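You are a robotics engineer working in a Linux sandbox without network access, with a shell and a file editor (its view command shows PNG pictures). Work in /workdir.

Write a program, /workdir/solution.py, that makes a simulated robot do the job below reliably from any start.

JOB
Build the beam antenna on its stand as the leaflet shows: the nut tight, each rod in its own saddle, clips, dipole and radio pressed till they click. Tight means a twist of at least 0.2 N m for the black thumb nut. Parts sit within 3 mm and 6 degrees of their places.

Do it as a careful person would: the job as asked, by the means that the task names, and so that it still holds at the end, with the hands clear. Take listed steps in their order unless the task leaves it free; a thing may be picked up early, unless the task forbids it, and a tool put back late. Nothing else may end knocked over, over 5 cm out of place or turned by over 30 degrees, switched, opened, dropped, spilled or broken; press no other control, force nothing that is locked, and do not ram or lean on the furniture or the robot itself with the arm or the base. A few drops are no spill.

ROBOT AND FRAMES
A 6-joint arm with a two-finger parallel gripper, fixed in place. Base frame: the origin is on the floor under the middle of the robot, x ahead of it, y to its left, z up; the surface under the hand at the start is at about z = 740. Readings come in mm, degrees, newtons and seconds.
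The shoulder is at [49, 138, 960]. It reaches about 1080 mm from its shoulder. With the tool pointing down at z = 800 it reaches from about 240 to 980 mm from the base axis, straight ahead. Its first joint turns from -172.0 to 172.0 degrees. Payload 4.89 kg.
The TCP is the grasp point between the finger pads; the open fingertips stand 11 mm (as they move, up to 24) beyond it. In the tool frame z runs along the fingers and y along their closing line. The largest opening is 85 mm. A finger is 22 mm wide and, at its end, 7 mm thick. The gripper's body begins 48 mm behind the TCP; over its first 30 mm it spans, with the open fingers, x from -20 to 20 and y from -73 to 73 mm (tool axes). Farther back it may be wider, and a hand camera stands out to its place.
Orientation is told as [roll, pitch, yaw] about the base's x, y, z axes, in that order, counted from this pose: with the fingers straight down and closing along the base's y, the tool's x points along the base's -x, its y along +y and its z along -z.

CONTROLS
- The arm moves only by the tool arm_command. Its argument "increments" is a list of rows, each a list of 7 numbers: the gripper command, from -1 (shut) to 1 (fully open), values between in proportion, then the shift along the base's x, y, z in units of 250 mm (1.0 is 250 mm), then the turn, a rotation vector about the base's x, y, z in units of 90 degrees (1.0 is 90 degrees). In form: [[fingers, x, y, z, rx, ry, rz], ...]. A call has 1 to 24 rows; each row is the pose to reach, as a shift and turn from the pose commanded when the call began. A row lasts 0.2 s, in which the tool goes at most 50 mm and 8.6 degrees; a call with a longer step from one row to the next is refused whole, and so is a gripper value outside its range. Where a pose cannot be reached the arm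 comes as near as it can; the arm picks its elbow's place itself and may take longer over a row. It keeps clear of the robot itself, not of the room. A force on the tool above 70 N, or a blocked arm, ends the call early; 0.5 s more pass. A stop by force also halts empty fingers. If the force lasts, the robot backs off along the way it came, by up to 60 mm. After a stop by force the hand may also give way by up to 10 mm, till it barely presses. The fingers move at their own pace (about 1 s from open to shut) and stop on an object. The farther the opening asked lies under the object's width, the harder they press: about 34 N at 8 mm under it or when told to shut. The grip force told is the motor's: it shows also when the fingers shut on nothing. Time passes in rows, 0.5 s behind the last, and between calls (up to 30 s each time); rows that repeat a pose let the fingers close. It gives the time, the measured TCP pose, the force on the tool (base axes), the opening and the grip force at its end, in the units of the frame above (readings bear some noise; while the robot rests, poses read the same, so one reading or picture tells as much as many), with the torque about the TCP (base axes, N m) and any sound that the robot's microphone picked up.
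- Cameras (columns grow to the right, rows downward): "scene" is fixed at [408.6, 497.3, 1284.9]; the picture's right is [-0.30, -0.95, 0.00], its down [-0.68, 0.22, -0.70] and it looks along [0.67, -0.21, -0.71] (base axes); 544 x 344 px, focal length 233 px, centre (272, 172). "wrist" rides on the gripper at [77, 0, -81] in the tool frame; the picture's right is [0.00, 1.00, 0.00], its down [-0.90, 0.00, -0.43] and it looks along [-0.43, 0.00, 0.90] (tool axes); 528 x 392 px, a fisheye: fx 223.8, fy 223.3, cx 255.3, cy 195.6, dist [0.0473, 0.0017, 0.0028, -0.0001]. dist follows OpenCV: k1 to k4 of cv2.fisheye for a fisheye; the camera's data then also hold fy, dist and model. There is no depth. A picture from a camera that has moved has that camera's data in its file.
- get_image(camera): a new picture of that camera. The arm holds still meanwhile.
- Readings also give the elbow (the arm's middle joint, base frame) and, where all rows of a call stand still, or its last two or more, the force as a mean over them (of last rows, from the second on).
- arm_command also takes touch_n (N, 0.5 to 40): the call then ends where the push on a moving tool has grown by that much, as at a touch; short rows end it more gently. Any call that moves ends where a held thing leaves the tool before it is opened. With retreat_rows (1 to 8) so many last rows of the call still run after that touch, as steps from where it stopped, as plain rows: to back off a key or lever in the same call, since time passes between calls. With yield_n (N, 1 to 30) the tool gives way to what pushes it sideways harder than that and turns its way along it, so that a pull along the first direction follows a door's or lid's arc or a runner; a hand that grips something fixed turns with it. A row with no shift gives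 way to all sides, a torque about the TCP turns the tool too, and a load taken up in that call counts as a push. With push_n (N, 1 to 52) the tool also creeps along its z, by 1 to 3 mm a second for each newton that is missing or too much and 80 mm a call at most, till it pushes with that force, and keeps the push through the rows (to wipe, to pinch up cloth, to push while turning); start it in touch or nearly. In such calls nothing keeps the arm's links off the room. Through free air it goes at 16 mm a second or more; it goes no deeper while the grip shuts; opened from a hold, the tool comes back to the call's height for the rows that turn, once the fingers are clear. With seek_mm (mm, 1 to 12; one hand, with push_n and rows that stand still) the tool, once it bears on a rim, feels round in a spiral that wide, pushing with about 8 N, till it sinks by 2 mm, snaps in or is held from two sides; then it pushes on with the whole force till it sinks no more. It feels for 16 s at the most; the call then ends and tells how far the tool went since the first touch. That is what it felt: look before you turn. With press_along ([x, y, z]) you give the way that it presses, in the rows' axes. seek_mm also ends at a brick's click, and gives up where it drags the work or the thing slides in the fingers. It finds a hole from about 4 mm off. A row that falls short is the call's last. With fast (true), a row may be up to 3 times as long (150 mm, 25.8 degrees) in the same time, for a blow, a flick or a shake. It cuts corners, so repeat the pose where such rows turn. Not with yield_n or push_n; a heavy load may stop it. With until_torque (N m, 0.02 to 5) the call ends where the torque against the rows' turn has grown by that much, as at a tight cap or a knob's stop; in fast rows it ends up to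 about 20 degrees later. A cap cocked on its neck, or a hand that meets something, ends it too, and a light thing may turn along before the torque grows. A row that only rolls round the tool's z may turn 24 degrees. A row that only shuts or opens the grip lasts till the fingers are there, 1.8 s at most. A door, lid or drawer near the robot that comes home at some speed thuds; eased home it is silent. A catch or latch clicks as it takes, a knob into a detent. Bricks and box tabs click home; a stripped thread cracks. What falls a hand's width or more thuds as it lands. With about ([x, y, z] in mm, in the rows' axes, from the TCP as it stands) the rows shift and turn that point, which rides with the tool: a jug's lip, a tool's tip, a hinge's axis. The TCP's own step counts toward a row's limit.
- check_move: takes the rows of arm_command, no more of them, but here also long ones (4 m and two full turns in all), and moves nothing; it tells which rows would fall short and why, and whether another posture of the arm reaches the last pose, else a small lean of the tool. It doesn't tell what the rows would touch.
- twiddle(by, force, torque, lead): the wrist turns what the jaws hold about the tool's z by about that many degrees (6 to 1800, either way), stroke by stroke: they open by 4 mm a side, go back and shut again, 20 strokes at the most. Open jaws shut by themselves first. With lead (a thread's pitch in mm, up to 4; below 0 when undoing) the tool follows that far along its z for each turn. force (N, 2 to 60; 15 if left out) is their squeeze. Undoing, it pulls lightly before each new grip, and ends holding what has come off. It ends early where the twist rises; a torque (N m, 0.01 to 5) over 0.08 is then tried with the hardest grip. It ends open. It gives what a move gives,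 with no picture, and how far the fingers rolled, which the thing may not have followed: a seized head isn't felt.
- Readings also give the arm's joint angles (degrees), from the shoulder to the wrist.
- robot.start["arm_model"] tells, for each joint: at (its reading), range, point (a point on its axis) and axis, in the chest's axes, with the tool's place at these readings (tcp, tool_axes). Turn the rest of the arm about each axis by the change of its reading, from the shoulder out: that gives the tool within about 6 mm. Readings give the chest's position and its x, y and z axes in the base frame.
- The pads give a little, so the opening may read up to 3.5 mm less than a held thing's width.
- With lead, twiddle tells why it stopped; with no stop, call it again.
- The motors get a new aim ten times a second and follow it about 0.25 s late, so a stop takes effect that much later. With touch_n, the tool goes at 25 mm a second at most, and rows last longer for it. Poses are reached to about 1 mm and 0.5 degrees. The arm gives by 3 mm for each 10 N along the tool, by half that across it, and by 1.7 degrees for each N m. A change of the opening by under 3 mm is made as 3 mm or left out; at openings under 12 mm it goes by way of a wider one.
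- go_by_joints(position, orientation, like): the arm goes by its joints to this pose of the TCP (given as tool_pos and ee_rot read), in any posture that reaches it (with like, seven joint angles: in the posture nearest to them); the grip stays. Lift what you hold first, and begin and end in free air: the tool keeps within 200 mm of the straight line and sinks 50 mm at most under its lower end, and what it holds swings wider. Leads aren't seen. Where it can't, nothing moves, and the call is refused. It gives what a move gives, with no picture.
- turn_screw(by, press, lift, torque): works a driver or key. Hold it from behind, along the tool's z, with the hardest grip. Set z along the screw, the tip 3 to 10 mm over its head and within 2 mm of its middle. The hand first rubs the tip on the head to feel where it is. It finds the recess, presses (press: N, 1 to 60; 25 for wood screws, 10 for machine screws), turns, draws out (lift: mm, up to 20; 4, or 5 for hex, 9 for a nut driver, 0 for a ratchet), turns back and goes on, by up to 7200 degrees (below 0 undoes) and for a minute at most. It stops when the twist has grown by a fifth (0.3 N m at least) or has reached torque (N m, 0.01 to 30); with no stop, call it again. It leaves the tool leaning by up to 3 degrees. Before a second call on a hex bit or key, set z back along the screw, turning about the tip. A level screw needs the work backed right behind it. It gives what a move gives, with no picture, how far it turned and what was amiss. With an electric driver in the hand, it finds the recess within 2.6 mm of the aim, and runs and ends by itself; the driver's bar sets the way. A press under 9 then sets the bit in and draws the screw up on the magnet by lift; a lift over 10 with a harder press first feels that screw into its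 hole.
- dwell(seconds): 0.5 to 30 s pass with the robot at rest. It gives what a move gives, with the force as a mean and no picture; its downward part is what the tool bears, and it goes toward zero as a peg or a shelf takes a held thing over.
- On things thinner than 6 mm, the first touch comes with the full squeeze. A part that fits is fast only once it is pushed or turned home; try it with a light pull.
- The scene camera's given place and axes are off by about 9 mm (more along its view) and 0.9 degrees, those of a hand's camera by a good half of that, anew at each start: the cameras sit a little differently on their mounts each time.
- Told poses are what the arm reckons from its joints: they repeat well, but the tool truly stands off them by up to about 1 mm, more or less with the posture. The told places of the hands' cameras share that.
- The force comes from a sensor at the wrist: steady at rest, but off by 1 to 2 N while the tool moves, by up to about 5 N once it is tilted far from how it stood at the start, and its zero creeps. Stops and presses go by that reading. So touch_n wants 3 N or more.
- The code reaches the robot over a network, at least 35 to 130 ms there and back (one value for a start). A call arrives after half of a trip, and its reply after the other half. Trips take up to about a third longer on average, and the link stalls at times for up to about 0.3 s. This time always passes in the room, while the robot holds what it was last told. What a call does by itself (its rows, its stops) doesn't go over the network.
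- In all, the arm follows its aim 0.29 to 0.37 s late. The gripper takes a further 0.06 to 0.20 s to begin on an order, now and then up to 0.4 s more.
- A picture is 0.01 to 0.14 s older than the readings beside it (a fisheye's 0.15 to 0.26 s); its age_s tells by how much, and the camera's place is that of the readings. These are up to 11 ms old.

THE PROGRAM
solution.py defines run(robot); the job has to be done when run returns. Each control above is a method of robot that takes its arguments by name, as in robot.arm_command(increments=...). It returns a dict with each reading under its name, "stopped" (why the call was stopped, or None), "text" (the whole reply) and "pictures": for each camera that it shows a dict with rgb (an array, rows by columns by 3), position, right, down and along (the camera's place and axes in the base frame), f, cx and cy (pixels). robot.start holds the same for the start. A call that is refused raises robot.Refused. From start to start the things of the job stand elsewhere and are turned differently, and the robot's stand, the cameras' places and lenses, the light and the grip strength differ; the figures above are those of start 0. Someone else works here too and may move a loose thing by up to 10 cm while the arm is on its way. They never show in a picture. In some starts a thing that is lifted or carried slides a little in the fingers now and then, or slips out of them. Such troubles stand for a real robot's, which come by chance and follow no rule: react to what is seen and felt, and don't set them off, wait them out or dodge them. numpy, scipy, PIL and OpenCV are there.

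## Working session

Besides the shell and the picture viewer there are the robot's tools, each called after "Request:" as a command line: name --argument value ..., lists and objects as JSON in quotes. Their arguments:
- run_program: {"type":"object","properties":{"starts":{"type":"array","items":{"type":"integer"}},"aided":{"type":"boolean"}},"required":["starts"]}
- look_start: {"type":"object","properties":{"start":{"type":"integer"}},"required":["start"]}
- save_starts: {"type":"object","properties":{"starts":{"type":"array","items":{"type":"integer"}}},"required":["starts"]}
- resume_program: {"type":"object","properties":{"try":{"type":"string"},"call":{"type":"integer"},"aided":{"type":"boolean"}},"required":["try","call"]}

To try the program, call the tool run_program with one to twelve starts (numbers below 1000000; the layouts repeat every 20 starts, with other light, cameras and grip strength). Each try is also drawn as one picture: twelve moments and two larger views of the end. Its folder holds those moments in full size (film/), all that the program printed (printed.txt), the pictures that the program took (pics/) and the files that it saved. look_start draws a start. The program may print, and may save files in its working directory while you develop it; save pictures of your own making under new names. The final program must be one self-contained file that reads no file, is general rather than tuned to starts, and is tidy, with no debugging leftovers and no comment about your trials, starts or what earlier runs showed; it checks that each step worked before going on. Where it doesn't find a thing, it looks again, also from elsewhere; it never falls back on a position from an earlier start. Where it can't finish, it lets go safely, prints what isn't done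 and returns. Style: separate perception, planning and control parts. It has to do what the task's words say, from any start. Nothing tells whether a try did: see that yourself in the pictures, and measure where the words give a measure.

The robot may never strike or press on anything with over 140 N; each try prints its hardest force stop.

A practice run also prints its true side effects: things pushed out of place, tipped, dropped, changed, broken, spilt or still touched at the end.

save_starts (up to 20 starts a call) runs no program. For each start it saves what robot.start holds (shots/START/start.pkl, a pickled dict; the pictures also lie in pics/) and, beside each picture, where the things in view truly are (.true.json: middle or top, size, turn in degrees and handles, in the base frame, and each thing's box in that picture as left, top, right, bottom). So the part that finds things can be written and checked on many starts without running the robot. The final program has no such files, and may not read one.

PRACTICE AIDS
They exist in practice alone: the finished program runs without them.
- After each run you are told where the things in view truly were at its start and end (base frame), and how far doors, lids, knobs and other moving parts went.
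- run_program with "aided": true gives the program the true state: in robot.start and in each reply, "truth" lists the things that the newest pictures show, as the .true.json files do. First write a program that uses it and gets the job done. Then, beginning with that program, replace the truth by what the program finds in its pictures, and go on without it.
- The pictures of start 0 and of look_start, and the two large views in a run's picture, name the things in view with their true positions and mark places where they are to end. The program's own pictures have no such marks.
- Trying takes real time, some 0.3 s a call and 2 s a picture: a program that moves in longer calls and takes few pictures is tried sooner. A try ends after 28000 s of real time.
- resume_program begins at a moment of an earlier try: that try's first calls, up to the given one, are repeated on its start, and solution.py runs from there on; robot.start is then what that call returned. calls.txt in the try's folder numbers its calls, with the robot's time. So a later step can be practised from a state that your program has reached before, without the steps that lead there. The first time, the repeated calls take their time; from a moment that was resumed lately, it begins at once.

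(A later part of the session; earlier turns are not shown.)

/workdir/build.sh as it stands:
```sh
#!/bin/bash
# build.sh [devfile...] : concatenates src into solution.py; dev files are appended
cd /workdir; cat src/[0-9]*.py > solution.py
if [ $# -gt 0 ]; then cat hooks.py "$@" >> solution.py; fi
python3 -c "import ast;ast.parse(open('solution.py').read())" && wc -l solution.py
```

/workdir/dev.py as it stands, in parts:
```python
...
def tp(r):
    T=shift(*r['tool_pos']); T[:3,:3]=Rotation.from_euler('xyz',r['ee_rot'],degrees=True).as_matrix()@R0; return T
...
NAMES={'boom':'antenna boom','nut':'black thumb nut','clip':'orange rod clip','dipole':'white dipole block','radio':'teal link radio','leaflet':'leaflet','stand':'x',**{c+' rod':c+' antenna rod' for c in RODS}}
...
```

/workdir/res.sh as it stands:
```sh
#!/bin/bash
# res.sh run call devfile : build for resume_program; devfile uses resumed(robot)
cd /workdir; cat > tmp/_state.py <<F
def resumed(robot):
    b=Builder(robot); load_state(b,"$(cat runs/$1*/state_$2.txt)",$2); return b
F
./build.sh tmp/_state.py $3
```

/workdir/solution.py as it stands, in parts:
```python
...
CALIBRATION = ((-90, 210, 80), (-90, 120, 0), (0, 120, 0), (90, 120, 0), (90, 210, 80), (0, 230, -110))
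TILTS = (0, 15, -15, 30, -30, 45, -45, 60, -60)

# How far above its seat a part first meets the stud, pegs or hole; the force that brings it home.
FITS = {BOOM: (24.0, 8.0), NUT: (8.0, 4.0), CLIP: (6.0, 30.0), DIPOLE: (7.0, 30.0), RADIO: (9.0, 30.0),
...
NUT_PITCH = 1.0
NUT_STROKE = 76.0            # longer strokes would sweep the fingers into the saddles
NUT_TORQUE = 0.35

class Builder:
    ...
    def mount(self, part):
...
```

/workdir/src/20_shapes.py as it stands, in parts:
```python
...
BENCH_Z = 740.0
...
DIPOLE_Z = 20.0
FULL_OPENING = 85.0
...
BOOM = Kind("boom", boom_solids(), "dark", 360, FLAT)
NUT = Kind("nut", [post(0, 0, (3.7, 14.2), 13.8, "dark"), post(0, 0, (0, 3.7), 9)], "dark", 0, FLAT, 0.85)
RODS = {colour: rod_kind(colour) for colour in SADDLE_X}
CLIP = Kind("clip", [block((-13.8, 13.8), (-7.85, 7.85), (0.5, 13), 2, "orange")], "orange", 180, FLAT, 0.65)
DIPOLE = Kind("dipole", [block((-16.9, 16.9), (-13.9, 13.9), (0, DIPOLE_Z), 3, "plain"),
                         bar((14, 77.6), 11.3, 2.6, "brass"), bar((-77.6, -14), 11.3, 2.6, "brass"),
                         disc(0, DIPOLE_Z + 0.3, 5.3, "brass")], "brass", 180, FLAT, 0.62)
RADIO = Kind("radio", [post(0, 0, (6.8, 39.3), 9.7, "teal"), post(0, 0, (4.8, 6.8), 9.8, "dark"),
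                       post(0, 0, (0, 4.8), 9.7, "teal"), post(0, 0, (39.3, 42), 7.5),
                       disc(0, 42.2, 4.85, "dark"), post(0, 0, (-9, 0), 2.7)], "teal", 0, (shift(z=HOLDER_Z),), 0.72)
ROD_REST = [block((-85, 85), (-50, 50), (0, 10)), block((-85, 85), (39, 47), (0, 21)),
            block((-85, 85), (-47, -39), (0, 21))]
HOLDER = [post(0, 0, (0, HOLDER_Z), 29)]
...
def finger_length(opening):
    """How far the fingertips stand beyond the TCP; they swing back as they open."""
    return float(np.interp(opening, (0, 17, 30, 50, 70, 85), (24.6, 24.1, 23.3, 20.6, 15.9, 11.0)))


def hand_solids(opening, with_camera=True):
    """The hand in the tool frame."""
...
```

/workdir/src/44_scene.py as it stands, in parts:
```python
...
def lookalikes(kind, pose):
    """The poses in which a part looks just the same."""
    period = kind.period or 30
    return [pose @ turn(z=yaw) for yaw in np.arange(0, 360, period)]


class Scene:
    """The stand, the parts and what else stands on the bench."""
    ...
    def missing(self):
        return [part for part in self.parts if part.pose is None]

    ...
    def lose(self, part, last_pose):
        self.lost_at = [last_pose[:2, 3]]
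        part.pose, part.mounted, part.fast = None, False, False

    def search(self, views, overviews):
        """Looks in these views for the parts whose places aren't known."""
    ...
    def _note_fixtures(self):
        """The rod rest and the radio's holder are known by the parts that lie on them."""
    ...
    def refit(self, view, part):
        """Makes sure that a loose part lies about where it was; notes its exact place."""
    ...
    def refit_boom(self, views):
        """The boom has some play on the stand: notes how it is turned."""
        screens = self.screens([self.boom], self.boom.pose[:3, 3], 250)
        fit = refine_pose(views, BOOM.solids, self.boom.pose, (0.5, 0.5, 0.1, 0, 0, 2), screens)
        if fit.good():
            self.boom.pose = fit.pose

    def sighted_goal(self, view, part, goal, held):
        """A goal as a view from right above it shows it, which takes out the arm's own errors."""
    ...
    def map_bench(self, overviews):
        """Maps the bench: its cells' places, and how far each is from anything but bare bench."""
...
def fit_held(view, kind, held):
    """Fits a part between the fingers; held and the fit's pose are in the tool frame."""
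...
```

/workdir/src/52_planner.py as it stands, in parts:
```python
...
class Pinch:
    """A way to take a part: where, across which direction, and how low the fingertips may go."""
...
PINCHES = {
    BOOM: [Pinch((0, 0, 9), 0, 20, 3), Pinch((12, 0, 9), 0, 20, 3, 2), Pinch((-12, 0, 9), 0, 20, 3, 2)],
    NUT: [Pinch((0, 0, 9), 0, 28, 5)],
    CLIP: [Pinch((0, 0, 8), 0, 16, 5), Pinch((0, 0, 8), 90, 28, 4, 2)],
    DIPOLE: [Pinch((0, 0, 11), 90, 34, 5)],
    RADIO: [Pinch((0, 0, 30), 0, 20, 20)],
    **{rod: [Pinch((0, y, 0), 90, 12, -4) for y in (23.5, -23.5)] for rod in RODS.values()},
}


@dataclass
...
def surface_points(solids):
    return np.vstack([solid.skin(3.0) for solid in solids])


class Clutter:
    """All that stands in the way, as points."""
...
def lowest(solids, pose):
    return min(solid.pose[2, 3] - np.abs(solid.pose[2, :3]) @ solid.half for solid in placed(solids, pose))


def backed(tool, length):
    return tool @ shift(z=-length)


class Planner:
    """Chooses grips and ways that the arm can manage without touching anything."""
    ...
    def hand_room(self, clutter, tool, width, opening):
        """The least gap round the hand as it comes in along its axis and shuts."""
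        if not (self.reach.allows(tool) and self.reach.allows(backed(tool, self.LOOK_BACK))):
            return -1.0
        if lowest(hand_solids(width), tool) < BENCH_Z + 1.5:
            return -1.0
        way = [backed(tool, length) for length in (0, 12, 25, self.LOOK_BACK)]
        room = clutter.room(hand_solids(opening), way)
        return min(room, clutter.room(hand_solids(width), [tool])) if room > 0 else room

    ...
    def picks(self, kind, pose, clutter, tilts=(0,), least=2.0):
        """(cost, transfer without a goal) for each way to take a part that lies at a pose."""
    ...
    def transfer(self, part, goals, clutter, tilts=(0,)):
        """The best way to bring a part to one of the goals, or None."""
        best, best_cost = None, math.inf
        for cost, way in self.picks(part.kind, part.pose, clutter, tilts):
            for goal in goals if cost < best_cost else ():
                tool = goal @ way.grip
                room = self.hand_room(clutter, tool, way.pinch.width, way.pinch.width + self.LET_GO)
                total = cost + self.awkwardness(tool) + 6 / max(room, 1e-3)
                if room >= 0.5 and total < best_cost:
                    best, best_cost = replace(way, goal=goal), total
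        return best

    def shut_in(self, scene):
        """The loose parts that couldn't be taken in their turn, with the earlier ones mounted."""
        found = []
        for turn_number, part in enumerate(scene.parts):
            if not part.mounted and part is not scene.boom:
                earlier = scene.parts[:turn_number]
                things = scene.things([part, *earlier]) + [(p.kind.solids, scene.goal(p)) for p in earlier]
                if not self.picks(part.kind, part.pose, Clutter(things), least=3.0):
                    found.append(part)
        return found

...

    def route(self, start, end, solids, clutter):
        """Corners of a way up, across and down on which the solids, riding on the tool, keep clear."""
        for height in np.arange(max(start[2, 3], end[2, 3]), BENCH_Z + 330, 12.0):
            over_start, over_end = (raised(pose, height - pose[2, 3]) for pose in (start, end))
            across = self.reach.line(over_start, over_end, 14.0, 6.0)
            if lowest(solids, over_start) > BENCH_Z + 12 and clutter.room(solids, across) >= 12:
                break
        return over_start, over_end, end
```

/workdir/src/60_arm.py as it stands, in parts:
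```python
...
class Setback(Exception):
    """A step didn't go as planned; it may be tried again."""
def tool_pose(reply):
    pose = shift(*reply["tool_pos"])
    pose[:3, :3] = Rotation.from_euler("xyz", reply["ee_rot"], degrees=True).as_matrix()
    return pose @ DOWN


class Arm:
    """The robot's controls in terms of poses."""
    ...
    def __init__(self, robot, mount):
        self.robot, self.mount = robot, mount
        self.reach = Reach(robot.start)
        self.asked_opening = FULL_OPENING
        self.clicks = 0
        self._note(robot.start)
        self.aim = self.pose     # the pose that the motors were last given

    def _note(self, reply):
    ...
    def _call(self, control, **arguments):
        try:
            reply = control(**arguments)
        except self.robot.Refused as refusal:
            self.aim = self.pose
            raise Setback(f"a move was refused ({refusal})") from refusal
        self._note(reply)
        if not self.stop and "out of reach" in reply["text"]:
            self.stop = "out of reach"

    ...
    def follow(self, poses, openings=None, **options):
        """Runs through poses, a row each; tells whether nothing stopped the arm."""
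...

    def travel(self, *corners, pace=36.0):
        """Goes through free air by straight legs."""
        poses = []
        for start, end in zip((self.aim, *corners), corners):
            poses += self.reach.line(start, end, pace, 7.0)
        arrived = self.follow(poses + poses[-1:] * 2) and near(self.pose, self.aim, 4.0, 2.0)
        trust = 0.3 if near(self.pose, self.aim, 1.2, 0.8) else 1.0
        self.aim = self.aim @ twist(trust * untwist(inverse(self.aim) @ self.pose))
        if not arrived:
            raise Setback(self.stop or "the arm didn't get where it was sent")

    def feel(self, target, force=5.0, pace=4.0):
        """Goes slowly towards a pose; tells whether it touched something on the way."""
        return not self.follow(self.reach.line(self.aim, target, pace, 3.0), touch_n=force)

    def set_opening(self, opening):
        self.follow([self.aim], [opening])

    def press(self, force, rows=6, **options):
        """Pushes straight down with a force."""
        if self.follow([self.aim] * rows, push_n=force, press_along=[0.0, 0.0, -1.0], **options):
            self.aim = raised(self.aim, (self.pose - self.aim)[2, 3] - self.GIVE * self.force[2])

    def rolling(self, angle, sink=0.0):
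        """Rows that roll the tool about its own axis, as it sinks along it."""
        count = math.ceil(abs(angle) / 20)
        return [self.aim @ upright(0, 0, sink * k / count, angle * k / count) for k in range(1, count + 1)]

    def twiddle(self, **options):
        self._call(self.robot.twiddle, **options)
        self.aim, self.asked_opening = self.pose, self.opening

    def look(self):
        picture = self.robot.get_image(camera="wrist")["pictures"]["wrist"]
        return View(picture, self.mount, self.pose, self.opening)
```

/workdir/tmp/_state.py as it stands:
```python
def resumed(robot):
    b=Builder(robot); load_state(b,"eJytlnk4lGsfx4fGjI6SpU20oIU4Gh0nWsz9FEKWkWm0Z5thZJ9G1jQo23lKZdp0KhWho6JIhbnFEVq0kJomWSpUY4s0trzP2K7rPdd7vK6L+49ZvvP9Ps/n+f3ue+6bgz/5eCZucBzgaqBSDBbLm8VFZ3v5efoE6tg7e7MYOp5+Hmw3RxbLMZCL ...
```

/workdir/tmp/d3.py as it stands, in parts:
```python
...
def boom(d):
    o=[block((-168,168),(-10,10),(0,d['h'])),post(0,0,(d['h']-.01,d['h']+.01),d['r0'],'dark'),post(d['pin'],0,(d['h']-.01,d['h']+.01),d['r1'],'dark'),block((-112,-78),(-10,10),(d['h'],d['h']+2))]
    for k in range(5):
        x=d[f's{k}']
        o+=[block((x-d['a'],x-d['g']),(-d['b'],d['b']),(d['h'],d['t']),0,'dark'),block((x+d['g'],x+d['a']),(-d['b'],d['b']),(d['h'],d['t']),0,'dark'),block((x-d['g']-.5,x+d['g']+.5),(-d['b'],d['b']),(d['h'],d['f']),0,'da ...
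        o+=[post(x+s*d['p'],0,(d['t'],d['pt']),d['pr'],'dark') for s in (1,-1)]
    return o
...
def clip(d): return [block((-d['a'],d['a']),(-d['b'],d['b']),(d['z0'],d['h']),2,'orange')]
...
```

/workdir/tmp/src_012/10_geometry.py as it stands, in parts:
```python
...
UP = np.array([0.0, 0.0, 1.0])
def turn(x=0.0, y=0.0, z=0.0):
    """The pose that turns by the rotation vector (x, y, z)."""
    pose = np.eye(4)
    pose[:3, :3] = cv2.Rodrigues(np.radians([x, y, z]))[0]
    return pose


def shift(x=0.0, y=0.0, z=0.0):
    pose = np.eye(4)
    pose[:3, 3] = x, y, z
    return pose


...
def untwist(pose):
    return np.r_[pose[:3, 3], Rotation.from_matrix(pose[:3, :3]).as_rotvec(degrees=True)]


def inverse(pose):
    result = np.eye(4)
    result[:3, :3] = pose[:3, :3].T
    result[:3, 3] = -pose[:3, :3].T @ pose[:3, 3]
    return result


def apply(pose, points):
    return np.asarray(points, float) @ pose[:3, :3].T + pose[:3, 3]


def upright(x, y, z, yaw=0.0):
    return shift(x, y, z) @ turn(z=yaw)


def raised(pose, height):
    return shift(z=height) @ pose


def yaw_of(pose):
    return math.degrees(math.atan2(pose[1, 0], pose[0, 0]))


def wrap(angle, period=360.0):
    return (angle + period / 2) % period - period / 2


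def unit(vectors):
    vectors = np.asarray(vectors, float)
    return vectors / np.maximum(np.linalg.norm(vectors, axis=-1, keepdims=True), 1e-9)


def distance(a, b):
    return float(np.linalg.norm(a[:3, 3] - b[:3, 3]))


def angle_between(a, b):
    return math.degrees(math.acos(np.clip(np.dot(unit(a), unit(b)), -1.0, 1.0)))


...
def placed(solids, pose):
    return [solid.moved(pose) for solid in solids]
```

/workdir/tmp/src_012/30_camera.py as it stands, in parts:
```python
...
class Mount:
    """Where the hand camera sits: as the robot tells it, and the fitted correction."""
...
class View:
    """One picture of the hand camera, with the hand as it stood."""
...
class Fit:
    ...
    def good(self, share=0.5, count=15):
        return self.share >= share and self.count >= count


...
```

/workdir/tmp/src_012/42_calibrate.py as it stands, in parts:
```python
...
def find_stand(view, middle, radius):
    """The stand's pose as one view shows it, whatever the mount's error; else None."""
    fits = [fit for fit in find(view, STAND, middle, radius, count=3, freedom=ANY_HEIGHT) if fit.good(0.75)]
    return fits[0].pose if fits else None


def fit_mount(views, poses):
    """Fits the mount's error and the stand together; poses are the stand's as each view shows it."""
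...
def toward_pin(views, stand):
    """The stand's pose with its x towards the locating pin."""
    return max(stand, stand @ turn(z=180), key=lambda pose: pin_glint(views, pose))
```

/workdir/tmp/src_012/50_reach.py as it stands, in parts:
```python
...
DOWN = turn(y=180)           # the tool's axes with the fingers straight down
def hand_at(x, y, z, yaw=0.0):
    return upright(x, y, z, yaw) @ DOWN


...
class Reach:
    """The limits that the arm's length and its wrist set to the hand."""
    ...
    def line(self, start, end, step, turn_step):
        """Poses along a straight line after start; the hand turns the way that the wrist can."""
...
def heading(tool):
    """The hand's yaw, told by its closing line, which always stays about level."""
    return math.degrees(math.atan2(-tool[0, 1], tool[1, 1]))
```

```bash
cd /workdir && python3 - <<'E'
f='src/60_arm.py'; s=open(f).read()
s=s.replace('''            self.aim = self.pose
            raise Setback(f"a move''','''            raise Setback(f"a move''')
open(f,'w').write(s)
E
cat > src/62_survey.py <<'E'
# ----------------------------------------------------------------------------
# Control: carrying the camera about.
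# ----------------------------------------------------------------------------

OVERVIEW_Z = BENCH_Z + 310
SWEEP = ((570, 0), (570, 400), (780, 330), (780, 0), (440, 220), (640, -220), (600, 580), (860, 170))
CALIBRATION = ((-90, 210, 80), (-90, 120, 0), (0, 120, 0), (90, 120, 0), (90, 210, 80), (0, 230, -110))


class Surveyor:
    """Takes the pictures from which the scene is known."""

    def __init__(self, arm, scene):
        self.arm, self.scene = arm, scene
        self.rounds = 0

    def look_from(self, x, y, z, yaw=0.0):
        """Looks down from as near to a place as the arm reaches."""
        arm = self.arm
        spots = (hand_at(x * share, y * share, z, yaw) for share in np.arange(1.0, 0.5, -0.02))
        target = next(filter(arm.reach.allows, spots), hand_at(*SWEEP[0], z))
        height = max(z, arm.aim[2, 3])
        arm.travel(*(raised(pose, height - pose[2, 3]) for pose in (arm.aim, target)), target, pace=45)
        return arm.look()

    def _viewpoints(self):
        """Places to look from: round the last known place of a lost part, then over the whole bench."""
        close = [spot + offset for spot in self.scene.lost_at for offset in ((-90, -90), (-90, 90), (40, 0))]
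        offset = 45 * np.array([math.sin(2 * self.rounds), math.sin(3 * self.rounds)])
        return [*close, *(SWEEP + offset)]

    def survey(self):
        """Looks over the bench till the stand and all loose parts are found, or all of it is seen."""
        scene, overviews, searched = self.scene, [], 0
        self.arm.set_opening(FULL_OPENING)
        viewpoints = self._viewpoints()
        self.rounds += 1
        for spot in viewpoints:
            overviews.append(self.look_from(*spot, OVERVIEW_Z))
            if scene.stand is None and len(overviews) >= 4:
                self._calibrate(overviews)
            if scene.stand is not None and len(overviews) >= 2:
                scene.search(overviews[searched:], overviews)
                searched = len(overviews)
                if not scene.missing():
                    break
        if scene.stand is None:
            raise Setback("the stand isn't to be seen")
        if scene.bench is None:
            scene.map_bench(overviews)
        if scene.missing():
            scene.mirages.clear()

    def _calibrate(self, overviews):
        """Looks at the stand from several sides and heights, to learn its place and the camera's."""
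        sightings = [(view, find_stand(view, view.tool[:2, 3], 380)) for view in overviews]
        sightings = [(view, pose) for view, pose in sightings if pose is not None]
        if not sightings:
            return
        views = [view for view, _ in sightings]
        stand = fit_mount(views, [pose for _, pose in sightings]).pose
        for yaw, height, aside in CALIBRATION:
            self.arm.travel(hand_at(*stand[:2, 3], BENCH_Z + height, yaw) @ shift(-35, aside), pace=45)
            view = self.arm.look()
            pose = find_stand(view, stand[:2, 3], 80)
            if pose is not None:
                poses = [stand] * len(views) + [pose]
                views.append(view)
                stand = fit_mount(views, poses).pose
        if len(views) >= 5:
            self.scene.stand = toward_pin(views, stand)

    def antenna_views(self):
        """Pictures from above both halves of the boom."""
        places = apply(self.scene.goal(self.scene.boom), [(-95, 0, 0), (95, 0, 0)])
        return [self.look_from(x - 50, y, BENCH_Z + 200) for x, y, _ in places]


E
cat > src/64_hand.py <<'E'
# ----------------------------------------------------------------------------
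# Control: taking, carrying and letting go.
# ----------------------------------------------------------------------------

class Hand:
    """The gripper and what it holds."""

    def __init__(self, arm, scene, planner):
        self.arm, self.scene, self.planner = arm, scene, planner
        self.part = None     # the part in the hand,
        self.held = None     # its pose in the tool frame,
        self.width = None    # its width between the fingers,
        self.refuge = None   # and a pose at which it can be set down

    def clutter(self):
        return Clutter(self.scene.things([self.part]))

    def tool_for(self, pose):
        """The tool's pose that brings the held part to a pose."""
        return pose @ inverse(self.held)

    def gap(self, pose):
        """How far the held part stands above a pose."""
        return (self.arm.pose @ self.held - pose)[2, 3]

    def grips(self):
        return self.arm.opening > self.width - 4.5 and "left the tool" not in self.arm.stop

    def go(self, target):
        """Takes the hand, with what it holds, to a pose by a clear way."""
        solids = hand_solids(self.arm.opening)
        if self.part:
            solids += placed(self.part.kind.solids, self.held)
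        self.arm.travel(*self.planner.route(self.arm.aim, target, solids, self.clutter()))

    def pick(self, part, way, refuge=None):
        """Takes a part up, after a last look at it."""
        arm, scene = self.arm, self.scene
        part.pose = way.source
        planned = way.source @ way.grip
        arm.set_opening(way.opening)
        self.go(backed(planned, way.back))
        trouble = self._grasp(part, way)
        if trouble:
            arm.set_opening(way.opening)
            arm.travel(backed(planned, way.back), pace=15)
            self.planner.shunned.append(planned)
            scene.lose(part, way.source)
            raise Setback(f"the {part.kind.name} {trouble}")
        tool = part.pose @ way.grip
        miss = (inverse(tool) @ arm.pose)[:3, 3] * (1, 0, 1)
        self.part, self.held, self.width = part, inverse(way.grip @ shift(*miss)), way.pinch.width
        self.refuge = part.pose if refuge is None else refuge
        if arm.feel(backed(arm.aim, 16), 12) or not self.grips():
            raise Setback(f"the {part.kind.name} didn't come up")
        if angle_between(tool[:3, 2], -UP) > 5:
            arm.travel(backed(tool, way.back), pace=15)

    def _grasp(self, part, way):
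        """Shuts the fingers on a part; tells what went wrong, if anything."""
        arm = self.arm
        if way.back > Planner.LOOK_BACK:
            arm.travel(backed(part.pose @ way.grip, Planner.LOOK_BACK), pace=15)
        if not self.scene.refit(arm.look(), part):
            self.scene.mirages.append((part.kind, part.pose))
            return "isn't where it was seen"
        tool = part.pose @ way.grip
        if arm.feel(backed(tool, 25), 8.0, pace=6) or arm.feel(tool):
            return "can't be reached: something is in the way"
        arm.set_opening(way.pinch.width - 10)
        return "isn't between the fingers" if abs(arm.opening - way.pinch.width + 1.0) > 3.0 else None

    def look_at_held(self):
        """Takes a picture and notes from it how the part now sits between the fingers."""
        view = self.arm.look()
        fit = fit_held(view, self.part.kind, self.held)
        if not (self.grips() and fit.good(0.45, 10)):
            raise Setback(f"the {self.part.kind.name} doesn't sit right in the fingers")
        self.held = fit.pose
        return view

    def let_go(self, pose):
        arm = self.arm
        self.part.pose, self.part = pose, None
        arm.set_opening(self.width + Planner.LET_GO)
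        arm.travel(backed(arm.aim, 12), backed(arm.aim, Planner.LOOK_BACK), pace=15)

    def set_down(self):
        """Puts the held part on its refuge."""
        self.go(raised(self.tool_for(self.refuge), 20))
        fit = fit_held(self.arm.look(), self.part.kind, self.held)
        if fit.good(0.45, 10):
            self.held = fit.pose
        self.arm.travel(raised(self.tool_for(self.refuge), 12), pace=5)
        self.arm.feel(raised(self.tool_for(self.refuge), -3), 3, pace=2)
        if not self.grips():
            raise Setback(f"the {self.part.kind.name} slipped out")
        self.let_go(self.refuge)

    def empty(self):
        """After a setback: sets down what the hand still holds, or notes that it has lost it."""
        if self.part and self.grips():
            self.set_down()
        elif self.part:
            self.scene.lose(self.part, self.arm.pose)
            self.part = None


E
cat > src/70_job.py <<'E'
# ----------------------------------------------------------------------------
# Control: the job.
# ----------------------------------------------------------------------------

@dataclass(frozen=True)
class Joint:
    """How a part goes on to its seat; the heights are over the seat."""
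    meets: float             # here it first meets the stud, pegs or hole
    entered: float           # below this, they have entered
    snap_top: float = 0.0    # for a part that clicks home: the height of its top


JOINTS = {BOOM: Joint(24.0, 3.0), NUT: Joint(8.0, 6.4), CLIP: Joint(7.0, 3.8, 13.0),
          DIPOLE: Joint(7.0, 4.0, DIPOLE_Z), RADIO: Joint(9.0, 5.5, 42.0),
          **{rod: Joint(12.0, 3.0) for rod in RODS.values()}}
NUT_PITCH = 1.0
NUT_STROKE = 76.0            # longer strokes would sweep the fingers into the saddles
NUT_STROKES = 60
NUT_TORQUE = 0.35
SETBACKS = 14


class Builder:
    """Puts the parts together in the leaflet's order."""

    def __init__(self, robot):
        self.arm = Arm(robot, Mount())
        self.scene = Scene()
        self.planner = Planner(self.arm.reach)
        self.surveyor = Surveyor(self.arm, self.scene)
        self.hand = Hand(self.arm, self.scene, self.planner)

    def build(self):
        for _ in range(SETBACKS):
            try:
                self.hand.empty()
                self._work()
                break
            except Setback as setback:
                print(f"Setback: {setback}.")
        self._stand_clear()
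        undone = [part.kind.name for part in self.scene.parts if not part.fast]
        print("Not done: " + ", ".join(undone) + "." if undone else "The antenna is built.")

    def _work(self):
        """Does whatever is still to be done."""
        scene = self.scene
        if scene.missing():
            self.surveyor.survey()
        for part in self.planner.shut_in(scene):
            self._park(part)
        for part in scene.parts:
            if part.pose is None:
                raise Setback(f"the {part.kind.name} isn't to be seen")
            if not part.mounted:
                self._mount(part)
            if not part.fast:
                self._tighten(part) if part.kind is NUT else self._push_home(part)
        self._inspect(scene.parts)

    def _stand_clear(self):
        try:
            self.hand.empty()
            self.arm.travel(raised(self.arm.aim, max(OVERVIEW_Z - self.arm.aim[2, 3], 0)))
        except Setback as setback:
            print(f"Setback: {setback}.")

    def _inspect(self, parts):
        """Makes sure from above that parts sit on their seats."""
        views = self.surveyor.antenna_views()
        astray = [part for part in parts if not self.scene.seated(views, part)]
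        for part in astray:
            self.scene.lose(part, part.pose)
        if astray:
            raise Setback(f"the {astray[0].kind.name} isn't on its seat")

    def _park(self, part):
        """Moves a part to where it can be taken from above when its turn comes."""
        way = self.planner.parking(self.scene, part)
        if way is None:
            self.scene.lose(part, part.pose)
            raise Setback(f"the {part.kind.name} is out of the hand's reach")
        self.hand.pick(part, way, refuge=way.goal)
        self.hand.set_down()

    def _mount(self, part):
        """Brings a part to its seat and, if it is one that clicks, presses it home."""
        hand, joint = self.hand, JOINTS[part.kind]
        way = self.planner.mounting(self.scene, part)
        if way is None:
            self._park(part)
            way = self.planner.mounting(self.scene, part, TILTS)
        if way is None:
            raise Setback(f"the {part.kind.name} can't be brought to its seat")
        hand.pick(part, way)
        clicks = self.arm.clicks
        if not any(self._lower(way.goal, joint) for _ in range(3)):
            raise Setback(f"the {part.kind.name} doesn't go on to its seat")
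        rests = way.goal
        if part.kind is NUT:
            rests = raised(way.goal, hand.gap(way.goal))
            self.arm.press(4, rows=4)
            self.arm.follow(self.arm.rolling(NUT_STROKE), until_torque=0.1)
        elif joint.snap_top:
            self._press((18, 25, 31), clicks, self.arm.pose[2, 3] - hand.gap(way.goal) - 2.5)
        part.mounted = True
        part.fast = self.arm.clicks > clicks if joint.snap_top else part.kind is not NUT
        hand.let_go(rests)
        self._check(part)

    def _check(self, part):
        """Makes sure by a picture, or else by more of them, that a part sits on its seat."""
        view = self.arm.look()
        if not self.scene.seated([view], part):
            self._inspect([part])
        elif part.kind in (BOOM, NUT):
            self.scene.refit_boom([view])

    def _lower(self, goal, joint):
        """Lines the held part up and lowers it; tells whether its stud, pegs or pin have entered."""
        arm, hand = self.arm, self.hand
        hand.go(hand.tool_for(raised(goal, joint.meets + 12)))
        view = hand.look_at_held()
        goal = self.scene.sighted_goal(view, hand.part, goal, hand.held)
        tool = hand.tool_for(goal)
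        if not self.planner.can_let_go(hand.clutter(), hand.part.kind, tool, hand.width):
            raise Setback(f"the {hand.part.kind.name} has slid too far in the fingers")
        arm.travel(raised(tool, joint.meets + 3), pace=5)
        touched = arm.feel(raised(tool, -3), 4, pace=2)
        if touched and hand.grips() and hand.gap(goal) > joint.entered and hand.part.kind not in RODS.values():
            arm.press(8, seek_mm=3)
        if not hand.grips():
            raise Setback(f"the {hand.part.kind.name} slipped out")
        return touched and hand.gap(goal) <= joint.entered

    def _press(self, forces, clicks, floor):
        """Presses harder and harder till a click is heard, or the hand has sunk to a floor."""
        arm = self.arm
        for force in forces:
            if arm.clicks > clicks or arm.pose[2, 3] < floor:
                break
            arm.press(force, rows=8)
        arm.press(1.5, rows=5)

    def _push_home(self, part):
        """Presses a part that hasn't clicked yet with the tips of the shut fingers."""
        arm, joint = self.arm, JOINTS[part.kind]
        tool = self.planner.pushing(self.scene, part, joint.snap_top)
        if tool is None:
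            raise Setback(f"the {part.kind.name} can't be pressed")
        arm.set_opening(0.0)
        self.hand.go(raised(tool, joint.meets + 6))
        clicks = arm.clicks
        if arm.feel(raised(tool, -2), 4, pace=2):
            self._press((25, 36, 46), clicks, tool[2, 3] - 2.5)
        home = arm.clicks > clicks or abs(arm.pose[2, 3] - tool[2, 3]) < 1.0
        arm.travel(raised(tool, 30), pace=15)
        arm.set_opening(FULL_OPENING / 2)
        self._check(part)
        if not home:
            raise Setback(f"the {part.kind.name} doesn't click")
        part.fast = True

    def _tighten(self, nut):
        """Runs the nut down in short strokes with a light grip, then tightens it."""
        arm, seat = self.arm, self.scene.goal(nut)
        width = PINCHES[NUT][0].width
        start = self.planner.nut_grip(seat, NUT_STROKE / 2)
        height = (nut.pose - seat)[2, 3]
        lead = NUT_PITCH * NUT_STROKE / 360
        arm.set_opening(width + 6)
        self.hand.go(raised(start, height + 22))
        idle = arm.force
        if arm.feel(raised(start, height)):
            raise Setback("the fingers don't get round the nut")
        for _ in range(NUT_STROKES):
            arm.set_opening(width - 5)
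            arm.follow(arm.rolling(NUT_STROKE, lead), until_torque=0.08)
            seated = "torque" in arm.stop
            start = shift(*np.clip(0.05 * (arm.force - idle)[:2], -0.3, 0.3)) @ start
            height = max(height - lead, 0.0)
            nut.pose = raised(seat, height)
            back = arm.rolling(wrap(heading(arm.aim) - heading(start)) or 1.0)
            arm.follow([arm.aim, *back, raised(start, height)], [width + 6] * (len(back) + 2))
            if seated:
                arm.twiddle(by=NUT_STROKE, lead=NUT_PITCH, torque=NUT_TORQUE)
                nut.fast = "torque" in arm.stop
                if nut.fast:
                    break
                arm.travel(raised(start, height))
        arm.travel(backed(arm.aim, 12), backed(arm.aim, Planner.LOOK_BACK), pace=15)
        if not nut.fast:
            raise Setback("the nut doesn't get tight")
        nut.pose = seat
        self._check(nut)


def run(robot):
    Builder(robot).build()
E
python3 - <<'E'
def sub(f,a,b,c=1):
    s=open(f).read(); assert a in s,(f,a); open(f,'w').write(s.replace(a,b,c))
f='src/52_planner.py'
sub(f,'''    **{rod: [Pinch((0, y, 0), 90, 12, -4) for y in (23.5, -23.5)] for rod in RODS.values()},
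}
''','''    **{rod: [Pinch((0, y, 0), 90, 12, -4) for y in (23.5, -23.5)] for rod in RODS.values()},
}
TILTS = (0, 15, -15, 30, -30, 45, -45, 60, -60)
''')
s=open(f).read()
a=s.index("    def shut_in("); b=s.index("    def route(")
s=s[:a]+'''    def mounting(self, scene, part, tilts=TILTS[:3]):
        """The way to bring a part straight to its seat, with the hand upright if it can be; else None."""
        goals = lookalikes(part.kind, scene.goal(part))
        clutter = Clutter(scene.things([part]))
        if part.kind is NUT:
            return self.transfer(part, [scene.goal(part) @ turn(z=yaw + NUT_STROKE / 2) for yaw in (0, 180)], clutter)
        return self.transfer(part, goals, clutter) or self.transfer(part, goals, clutter, tilts)

    def can_let_go(self, clutter, kind, tool, width):
        """Whether the hand may go to a pose with a part and open there; the nut it must hold straight."""
        straight = kind is not NUT or angle_between(tool[:3, 2], -UP) < 4
        return straight and self.hand_room(clutter, tool, width, width + self.LET_GO) >= 0

    def nut_grip(self, seat, yaw):
        """The tool's pose round the seated nut, turned by yaw from straight across the boom."""
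        return min((seat @ turn(z=yaw) @ PINCHES[NUT][0].tool(flip, 0) for flip in (0, 180)), key=self.awkwardness)

    def pushing(self, scene, part, height):
        """The tool's pose with the shut fingertips on top of a seated part, or None."""
        clutter = Clutter(scene.things([part]))
        top = scene.goal(part) @ shift(z=height)
        for tilt in TILTS[:5]:
            tip = shift(11 * np.sign(-tilt), 0, finger_length(0))
            tools = [top @ turn(z=yaw) @ DOWN @ turn(y=tilt) @ inverse(tip) for yaw in (0, 90, 180, 270)]
            tools = [tool for tool in tools if self.hand_room(clutter, tool, 0.0, 0.0) >= 1]
            if tools:
                return min(tools, key=self.awkwardness)
        return None

    def shut_in(self, scene):
        """The loose parts that couldn't be taken in their turn, with the earlier ones mounted."""
        found = []
        for turn_number, part in enumerate(scene.parts):
            if not part.mounted and part.pose is not None and part is not scene.boom:
                earlier = scene.parts[:turn_number]
                things = scene.things([part, *earlier]) + [(p.kind.solids, scene.goal(p)) for p in earlier]
                if not self.picks(part.kind, part.pose, Clutter(things), least=3.0):
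                    found.append(part)
        return found

    def _free_places(self, scene, part):
        """Poses on the bare bench at which a part stays easy to take, the nearest first."""
        xy, room = scene.bench
        clutter = Clutter(scene.things([part]) + [(p.kind.solids, scene.goal(p)) for p in scene.parts])
        crowd = cKDTree(clutter.points[:, :2])
        rest = part.kind.rests[-1]
        outline = apply(rest, surface_points(tuple(part.kind.solids)))[::7]
        spots = xy[::4, ::4][room[::4, ::4] > 35]
        for spot in sorted(spots, key=lambda spot: np.linalg.norm(spot - part.pose[:2, 3])):
            for yaw in yaw_of(part.pose) + np.array([0, 45, -45, 90]):
                pose = upright(*spot, BENCH_Z, yaw)
                points = apply(pose, outline)[:, :2]
                cells = np.clip(np.rint((points - xy[0, 0]) / scene.MAP_CELL).astype(int), 0, len(xy) - 1)
                if (room[cells[:, 1], cells[:, 0]].min() > 20 and crowd.query(points)[0].min() > 32
                        and self.picks(part.kind, pose @ rest, clutter, least=8.0)):
                    yield pose @ rest

    def parking(self, scene, part):
        """The way to bring a part to a free place on the bench, or None."""
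        clutter = Clutter(scene.things([part]))
        ways = (self.transfer(part, lookalikes(part.kind, place), clutter, TILTS)
                for place in itertools.islice(self._free_places(scene, part), 0, 60, 6))
        return next(filter(None, ways), None)

'''+s[b:]
open(f,'w').write(s)
sub('src/70_job.py','''NUT_STROKE = 76.0            # longer strokes would sweep the fingers into the saddles
''','')
sub(f,'''TILTS = (0, 15, -15, 30, -30, 45, -45, 60, -60)
''','''TILTS = (0, 15, -15, 30, -30, 45, -45, 60, -60)
NUT_STROKE = 76.0            # longer strokes would sweep the fingers into the saddles
''')
E
cat tmp/plan_test.py
```

```text
exec(open('/workdir/dev.py').read())
import time
LAY=pickle.load(open('tmp/lay.pkl','rb'))
def scene_of(s):
    L=LAY[s]; sc=Scene(); x,y=L['stand'][:2,3]; sc.stand=upright(round((x-20)/50)*50+20,round((y-40)/50)*50+40,740,-90)
    T=list(L['things'])
    for p in sc.parts:
        t=[t for t in T if t['name']==NAMES[p.kind.name]][0]; T.remove(t)
        p.pose=upright(*t['centre'][:2],740,t['yaw'])@p.kind.rests[0]
    sc._note_fixtures()
    for k in (0,1):
        a,r=pickle.load(open(f'runs/00{5 if s<10 else 6}_start{s}/sv{k}.pkl','rb')); sc.overviews.append(View(r['pictures']['wrist'],Mount(),tp(a),85))
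    return sc
pl=Planner(Reach(pickle.load(open('shots/0/start.pkl','rb'))))
for s in map(int,sys.argv[1:]):
    t0=time.time(); sc=scene_of(s); out=[]
    for p in pl.shut_in(sc):
        spot=pl.parking(sc,p)
        w=spot is not None and pl.transfer(p,lookalikes(p.kind,spot),Clutter(sc.things([p])),TILTS[:1])
        out.append(f'P:{p.kind.name[:4]}{"" if w else "!!"}>{distance(p.pose,spot):.0f}' if spot is not None else 'NOSPOT'); p.pose=spot if spot is not None else p.pose
    for p in sc.parts:
        goals=lookalikes(p.kind,sc.goal(p))
        if p.kind is NUT: goals=[sc.goal(p)@turn(z=y+NUT_STROKE/2) for y in (0,180)]
        c=Clutter(sc.things([p])); w=pl.transfer(p,goals,c) or pl.transfer(p,goals,c,TILTS[:5])
        out.append(p.kind.name[:2]+('!!' if not w else f'{heading(w.source@w.grip):.0f}>{heading(w.goal@w.grip):.0f}'+('t' if H(w.goal@w.grip)[4]>1 else '')+('*' if w.pinch.cost else '')))
        p.pose=sc.goal(p); p.mounted=True
    print(s,*out,'%.0fs'%(time.time()-t0),flush=True)
```

```bash
cd /workdir && python3 - <<'E'
def sub(f,a,b,c=1):
    s=open(f).read(); assert a in s,(f,a); open(f,'w').write(s.replace(a,b,c))
f='src/70_job.py'
s=open(f).read()
a=s.index("        for _ in range(NUT_STROKES):"); b=s.index("        arm.travel(backed(arm.aim, 12), backed(arm.aim, Planner.LOOK_BACK), pace=15)\n        if not nut.fast")
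s=s[:a]+'''        for _ in range(NUT_STROKES):
            resists = "torque" in arm.stop
            back = [arm.aim, *arm.rolling(wrap(heading(arm.aim) - heading(start))), raised(start, height)]
            arm.follow(back + back[-1:], [width + 6] * len(back) + [width - 5])
            if resists:
                arm.twiddle(by=NUT_STROKE, lead=NUT_PITCH, torque=NUT_TORQUE)
                nut.fast = "torque" in arm.stop
                if nut.fast:
                    break
            else:
                arm.follow(arm.rolling(NUT_STROKE, lead), until_torque=0.08)
                start = shift(*np.clip(0.05 * (arm.force - idle)[:2], -0.3, 0.3)) @ start
            height = max(height - lead, 0.0)
            nut.pose = raised(seat, height)
        arm.set_opening(width + 6)
'''+s[b:]
open(f,'w').write(s)
sub(f,'''        """Moves a part to where it can be taken from above when its turn comes."""
        way = self.planner.parking(self.scene, part)
        if way is None:
            self.scene.lose(part, part.pose)
            raise Setback(f"the {part.kind.name} is out of the hand's reach")
        self.hand.pick(part, way, refuge=way.goal)
        self.hand.set_down()
''','''        """Moves a part, if there is a way, to where it can be taken from above when its turn comes."""
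        way = self.planner.parking(self.scene, part)
        if way:
            self.hand.pick(part, way, refuge=way.goal)
            self.hand.set_down()
''')
sub(f,'''        if way is None:
            raise Setback(f"the {part.kind.name} can't be brought to its seat")''','''        if way is None:
            self.scene.lose(part, part.pose)
            raise Setback(f"the {part.kind.name} can't be brought to its seat")''')
sub(f,"self._inspect(scene.parts)","self._inspect(scene.parts[1:])")
f='src/64_hand.py'
sub(f,'''return self.arm.opening > self.width - 4.5 and''','''return self.arm.opening > self.arm.asked_opening + 2.5 and''')
sub(f,'''        if arm.feel(backed(tool, 25), 8.0, pace=6) or arm.feel(tool):''','''        if arm.feel(backed(tool, 25), tool):''')
sub(f,'''        if self.part and self.grips():
            self.set_down()
        elif self.part:
''','''        if not self.part:
            return
        self.arm.set_opening(self.width - 10)
        if self.grips():
            self.set_down()
        else:
''')
sub(f,"arm.feel(backed(arm.aim, 16), 12)","arm.feel(backed(arm.aim, 16), force=12)")
sub(f,"self.refuge), -3), 3, pace=2)","self.refuge), -3), force=3, pace=2)")
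f='src/70_job.py'
sub(f,"raised(tool, -3), 4, pace=2)","raised(tool, -3), force=4, pace=2)")
sub(f,"raised(tool, -2), 4, pace=2)","raised(tool, -2), force=4, pace=2)")
f='src/60_arm.py'
sub(f,'''    def travel(self, *corners, pace=36.0):
        """Goes through free air by straight legs."""
        poses = []
        for start, end in zip((self.aim, *corners), corners):
            poses += self.reach.line(start, end, pace, 7.0)
''','''    def _legs(self, corners, step, turn_step):
        return [pose for start, end in zip((self.aim, *corners), corners)
                for pose in self.reach.line(start, end, step, turn_step)]

    def travel(self, *corners, pace=36.0):
        """Goes through free air by straight legs."""
        poses = self._legs(corners, pace, 7.0)
''')
sub(f,'''    def feel(self, target, force=5.0, pace=4.0):
        """Goes slowly towards a pose; tells whether it touched something on the way."""
        return not self.follow(self.reach.line(self.aim, target, pace, 3.0), touch_n=force)''','''    def feel(self, *corners, force=5.0, pace=4.0):
        """Goes slowly by straight legs; tells whether it touched something on the way."""
        return not self.follow(self._legs(corners, pace, 3.0), touch_n=force)''')
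sub('src/62_survey.py',"        self.arm.set_opening(FULL_OPENING)\n","")
f='src/52_planner.py'
sub(f,'''        if lowest(hand_solids(width), tool) < BENCH_Z + 1.5:
            return -1.0
''','''        leans_out = tool[:2, 2] @ unit(tool[:2, 3]) < -0.35    # towards the leaflet, which isn't mapped
        if leans_out or lowest(hand_solids(width), tool) < BENCH_Z + 1.5:
            return -1.0
''')
sub(f,'''                if room >= 0.5 and total < best_cost:
''','''                descent = [raised(tool, height) for height in range(20, 100, 15)]
                if room >= 0.5 and total < best_cost and clutter.room(hand_solids(way.pinch.width), descent) > 2:
''')
sub(f,'''        """The way to bring a part to a free place on the bench, or None."""
''','''        """The way to bring a part to a free place on the bench, or None; the radio can't stand there."""
        if part.kind is RADIO:
            return None
''')
E
cat > hooks.py <<'E'

# ---- dev hooks ----
import pickle as _pk, time as _tm, sys as _sys, base64 as _b64, zlib as _zl, traceback as _tb
np.set_printoptions(suppress=True,linewidth=200,precision=2)
_LOG=open('log.txt','w')
_N=[0,0]; _T0=_tm.process_time()
def log(*a): print(f'[{_N[0]} v{_N[1]} {_tm.process_time()-_T0:.0f}s]',*a,file=_LOG,flush=True)
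def P(pose): return None if pose is None else np.r_[pose[:3,3],yaw_of(pose),angle_between(pose[:3,2],UP)].round(2)
def H(pose): return np.r_[pose[:3,3],heading(pose),angle_between(pose[:3,2],-UP)].round(2)
class _Spy:
    def __init__(s,r): s.r=r; s.start=r.start; s.Refused=r.Refused
    def __getattr__(s,n):
        def f(**k):
            r=getattr(s.r,n)(**k); _N[0]+=1
            if n=='get_image': s.img=r; return r
            k2={a:b for a,b in k.items() if a not in('increments','press_along')}
            extra=[l for l in r['text'].split('\n') if not l.startswith(('time','tool_pos','ee_rot','contact_f','torque','width','gripper_f','joint','elbow','chest','mean force'))]
            if 'tool_pos' in r: log('   ',n[:7],len(k.get('increments',[])),k2 or '',H(tool_pose(r)),'F',np.array(r['contact_force']),'T',np.array(r['torque']),'w',r['width'],'t',r['time'],*extra)
            else: log(n,r['text'])
            return r
        return f
def _wrap(cls,name,before=None,after=None):
    old=getattr(cls,name) if cls else globals()[name]
    def f(*a,**k):
        x=before(*a,**k) if before else None
        r=old(*a,**k)
        if after: after(r,x,*a,**k)
        return r
    setattr(cls,name,f) if cls else globals().__setitem__(name,f)
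_ai=Arm.__init__
Arm.__init__=lambda s,robot,mount: _ai(s,_Spy(robot),mount)
def _looked(v,x,s):
    _N[1]+=1; v.n=_N[1]
    _pk.dump(dict(pic=s.robot.img['pictures']['wrist'],tool=v.tool,opening=s.opening,error=s.mount.error.copy(),truth=s.robot.img.get('truth')),open(f'v{_N[1]:03d}.pkl','wb'))
_wrap(Arm,'look',after=_looked)
_LAST=[None]
_wrap(None,'refine_pose',after=lambda r,*a,**k:_LAST.__setitem__(0,r))
def _sh(): return '%.2f/%d'%(_LAST[0].share,_LAST[0].count)
_wrap(None,'fit_held',after=lambda r,x,v,kind,held:log('held',untwist(inverse(held)@r.pose),'%.2f/%d'%(r.share,r.count)))
_wrap(Scene,'refit',lambda s,v,p:p.pose,lambda r,x,s,v,p:log('refit',r,P(p.pose),'was',P(x),_sh()))
_wrap(Scene,'seated',after=lambda r,x,s,v,p:log('seated',p.kind.name,r,untwist(inverse(p.pose)@_LAST[0].pose),_sh()))
_wrap(Scene,'refit_boom',after=lambda r,x,s,v:log('boom now',P(s.boom.pose),_sh()))
_wrap(Scene,'sighted_goal',after=lambda r,x,s,v,p,g,h:log('sighted',(r-g)[:3,3],round(wrap(yaw_of(r)-yaw_of(g)),2),_sh()))
_wrap(Hand,'gap',after=lambda r,x,s,g:log('gap %.2f'%r))
_wrap(Surveyor,'survey',lambda s:(log('SURVEY'),s.scene.missing())[1],lambda r,x,s:[log('found',p.kind.name,P(p.pose)) for p in x])
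_wrap(Surveyor,'_calibrate',after=lambda r,x,s,o:log('calib',s.arm.mount.error,P(s.scene.stand)))
_si=Setback.__init__
def _sinit(s,m): _si(s,m); log('SETBACK',m)
Setback.__init__=_sinit
def save_state(b):
    sc=b.scene
    d=dict(error=b.arm.mount.error,told=b.arm.mount._told[:12],stand=sc.stand,parts=[(p.pose,p.mounted,p.fast) for p in sc.parts],fix={k:v[1] for k,v in sc.fixtures.items()},
           fingers=b.arm.asked_opening,aim=b.arm.aim,bench=None if sc.bench is None else (sc.bench[0][0,0],np.minimum(sc.bench[1],60).astype(np.uint8)))
    open(f'state_{_N[0]}.txt','w').write(_b64.b64encode(_zl.compress(_pk.dumps(d))).decode())
def load_state(b,txt,n=0):
    d=_pk.loads(_zl.decompress(_b64.b64decode(txt))); sc=b.scene; _N[0]=n
    b.arm.mount.error=d['error']; b.arm.mount._told=d['told']; sc.stand=d['stand']
    for p,(q,m,*f) in zip(sc.parts,d['parts']): p.pose,p.mounted,p.fast=q,m,(f or [m])[0]
    sc.fixtures={k:({'rest':ROD_REST,'holder':HOLDER}[k],v) for k,v in d['fix'].items()}
    b.arm.asked_opening=d['fingers']; b.arm.aim=d['aim']
    if d.get('bench'):
        o,room=d['bench']; st=np.arange(len(room))*sc.MAP_CELL; sc.bench=np.stack(np.meshgrid(o[0]+st,o[1]+st),-1),room.astype(float)
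for _n in ('_mount','_park','_tighten','_push_home'):
    _wrap(Builder,_n,lambda b,p,_n=_n:(log(_n[1:].upper(),p.kind.name,P(p.pose)),save_state(b)))
_wrap(Hand,'pick',lambda s,p,w,refuge=None:log('way',w.pinch.point,w.pinch.closing,'open',w.opening,'back',w.back,H(w.source@w.grip),'>',H(w.goal@w.grip)))
E
cat > tmp/plan_test.py <<'E'
exec(open('/workdir/dev.py').read())
import time
LAY=pickle.load(open('tmp/lay.pkl','rb'))
def scene_of(s):
    L=LAY[s]; sc=Scene(); x,y=L['stand'][:2,3]; sc.stand=upright(round((x-20)/50)*50+20,round((y-40)/50)*50+40,740,-90)
    T=list(L['things'])
    for p in sc.parts:
        t=[t for t in T if t['name']==NAMES[p.kind.name]][0]; T.remove(t)
        p.pose=upright(*t['centre'][:2],740,t['yaw'])@p.kind.rests[0]
    sc._note_fixtures(); ov=[]
    for k in (0,1):
        a,r=pickle.load(open(f'runs/00{5 if s<10 else 6}_start{s}/sv{k}.pkl','rb')); ov.append(View(r['pictures']['wrist'],Mount(),tp(a),85))
    sc.map_bench(ov)
    return sc
pl=Planner(Reach(pickle.load(open('shots/0/start.pkl','rb'))))
def tl(w): return '' if H(w.goal@w.grip)[4]<1 else 't%.0f'%H(w.goal@w.grip)[4]
if __name__=='__main__':
  for s in map(int,sys.argv[1:]):
    t0=time.time(); sc=scene_of(s); out=[]
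    for p in pl.shut_in(sc):
        w=pl.parking(sc,p)
        out.append(f'P:{p.kind.name[:4]}{tl(w)}>{distance(p.pose,w.goal):.0f}' if w else 'NOSPOT'); p.pose=w.goal if w else p.pose
    for p in sc.parts:
        w=pl.mounting(sc,p)
        out.append(p.kind.name[:2]+('!!' if not w else tl(w)+('*' if w.pinch.cost else '')+('' if w.back==50 else 'B')))
        if p.kind in (CLIP,DIPOLE,RADIO) and pl.pushing(sc,p,JOINTS[p.kind].snap_top) is None: out.append('NOPUSH')
        p.pose=sc.goal(p); p.mounted=True
    print(s,*out,'%.0fs'%(time.time()-t0),flush=True)
E
export OMP_NUM_THREADS=1; python3 tmp/plan_test.py 0 1 2 3 4 5 6 7 8 9 > tmp/p1.txt 2>&1 & python3 tmp/plan_test.py 10 11 12 13 14 15 16 17 18 19 > tmp/p2.txt 2>&1; wait; cat tmp/p1.txt tmp/p2.txt
```

```text
0 P:clip>171 P:dipo>195 bo nu re ye gr bl pu cl* cl cl* cl* cl* di ra 11s
1 P:clip>103 P:clip>157 P:clip>124 P:clip>176 bo nu re ye gr bl pu cl cl* cl* cl* cl* di ra 12s
2 P:yell>216 P:clip>78 P:dipo>205 bo* nu re ye gr bl pu cl* cl* cl* cl* cl* di ra 12s
3 P:clip>235 P:clip>235 P:clip>279 P:clip>262 bo nu re ye gr bl pu cl* cl cl cl* cl* di ra 11s
4 P:nut>80 P:yell>218 P:blue>218 P:purp>186 P:clip>267 P:clip>313 bo nu re ye gr bl pu cl* cl* cl cl* cl* di ra 19s
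5 P:clip>146 P:clip>65 P:clip>61 P:dipo>165 bo nu re ye gr bl pu cl* cl* cl* cl* cl* di ra 10s
6 P:clip>58 P:clip>79 P:clip>61 P:clip>55 bo nu re ye gr bl pu cl* cl cl cl* cl di ra 10s
7 P:clip>65 P:clip>69 P:clip>148 P:clip>97 P:dipo>165 bo nu re ye gr bl pu cl* cl cl* cl* cl* di ra 11s
8 P:yell>208 P:blue>232 P:clip>100 P:clip>61 P:clip>168 bo nu re ye gr bl pu cl cl cl* cl* cl* di ra 13s
9 P:nut>127 P:yell>252 P:clip>82 P:clip>75 bot15 nu ret15 ye gr bl pu clt15 cl cl cl* cl* di ra 13s
10 P:nut>85 P:clip>108 P:clip>307 P:clip>287 P:clip>286 P:dipo>207 bot15 nu re ye gr bl pu cl* cl* cl cl cl* di ra 16s
11 P:nut>101 P:clip>103 P:clip>70 P:clip>72 P:clip>79 P:clip>74 bo nu re ye gr bl pu cl cl* cl* cl* cl* di ra 17s
12 P:nut>121 P:clip>59 P:clip>204 P:clip>54 bo nu re ye gr bl pu cl* cl cl cl* cl* di ra 14s
13 P:clip>369 P:clip>199 P:clip>315 bo nu re ye gr bl pu cl* cl cl cl* cl* di ra 10s
14 P:yell>205 P:clip>92 P:clip>93 bo nu re ye gr bl pu cl cl* cl cl* cl* di ra 10s
15 P:clip>103 P:clip>162 P:clip>85 bo nu re ye gr bl pu cl cl cl cl* cl* di ra 11s
16 P:clip>193 P:clip>66 P:clip>150 bo nu re ye gr bl pu cl cl* cl* cl* cl* di ra 8s
17 P:clip>85 P:clip>110 P:clip>77 bo nu re ye gr bl pu cl* cl cl cl* cl* di ra 8s
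18 P:clip>202 P:clip>252 bo nu re ye gr bl pu cl* cl cl cl cl* di ra 7s
19 P:clip>113 P:clip>125 P:dipo>123 bo nu re ye gr bl pu cl* cl* cl* cl cl* di ra 7s
```

```bash
cd /workdir && grep -n "MOUNT radio" runs/012_start0/log.txt; ls runs/012_start0/state_3*; cat > tmp/e1.py <<'E'
def run(robot):
    b=resumed(robot); b.build()
    log('---- push test')
    for k in (7,12,13):
        try: b._push_home(b.scene.parts[k])
        except Setback: pass
    log('---- nut test')
    arm=b.arm; seat=b.scene.goal(b.scene.parts[1]); start=b.planner.nut_grip(seat,0)
    arm.set_opening(34); b.hand.go(raised(start,25)); arm.feel(start)
    arm.set_opening(18)
    for k in range(8):
        arm.follow([arm.aim@turn(z=-1.0)]*3)
    arm.set_opening(34); arm.travel(start@turn(z=-20))
    for tq in (.35,.6,.9,1.3):
        arm.twiddle(by=40,lead=1.0,torque=tq); log('STOP',arm.stop); arm.travel(start@turn(z=-20))
    arm.travel(backed(arm.aim,60))
E
./res.sh 012_start0 340 tmp/e1.py
```

```text
505:[340 v51 39s] MOUNT radio
runs/012_start0/state_309.txt
runs/012_start0/state_319.txt
runs/012_start0/state_330.txt
runs/012_start0/state_340.txt
runs/012_start0/state_350.txt
1757 solution.py
```

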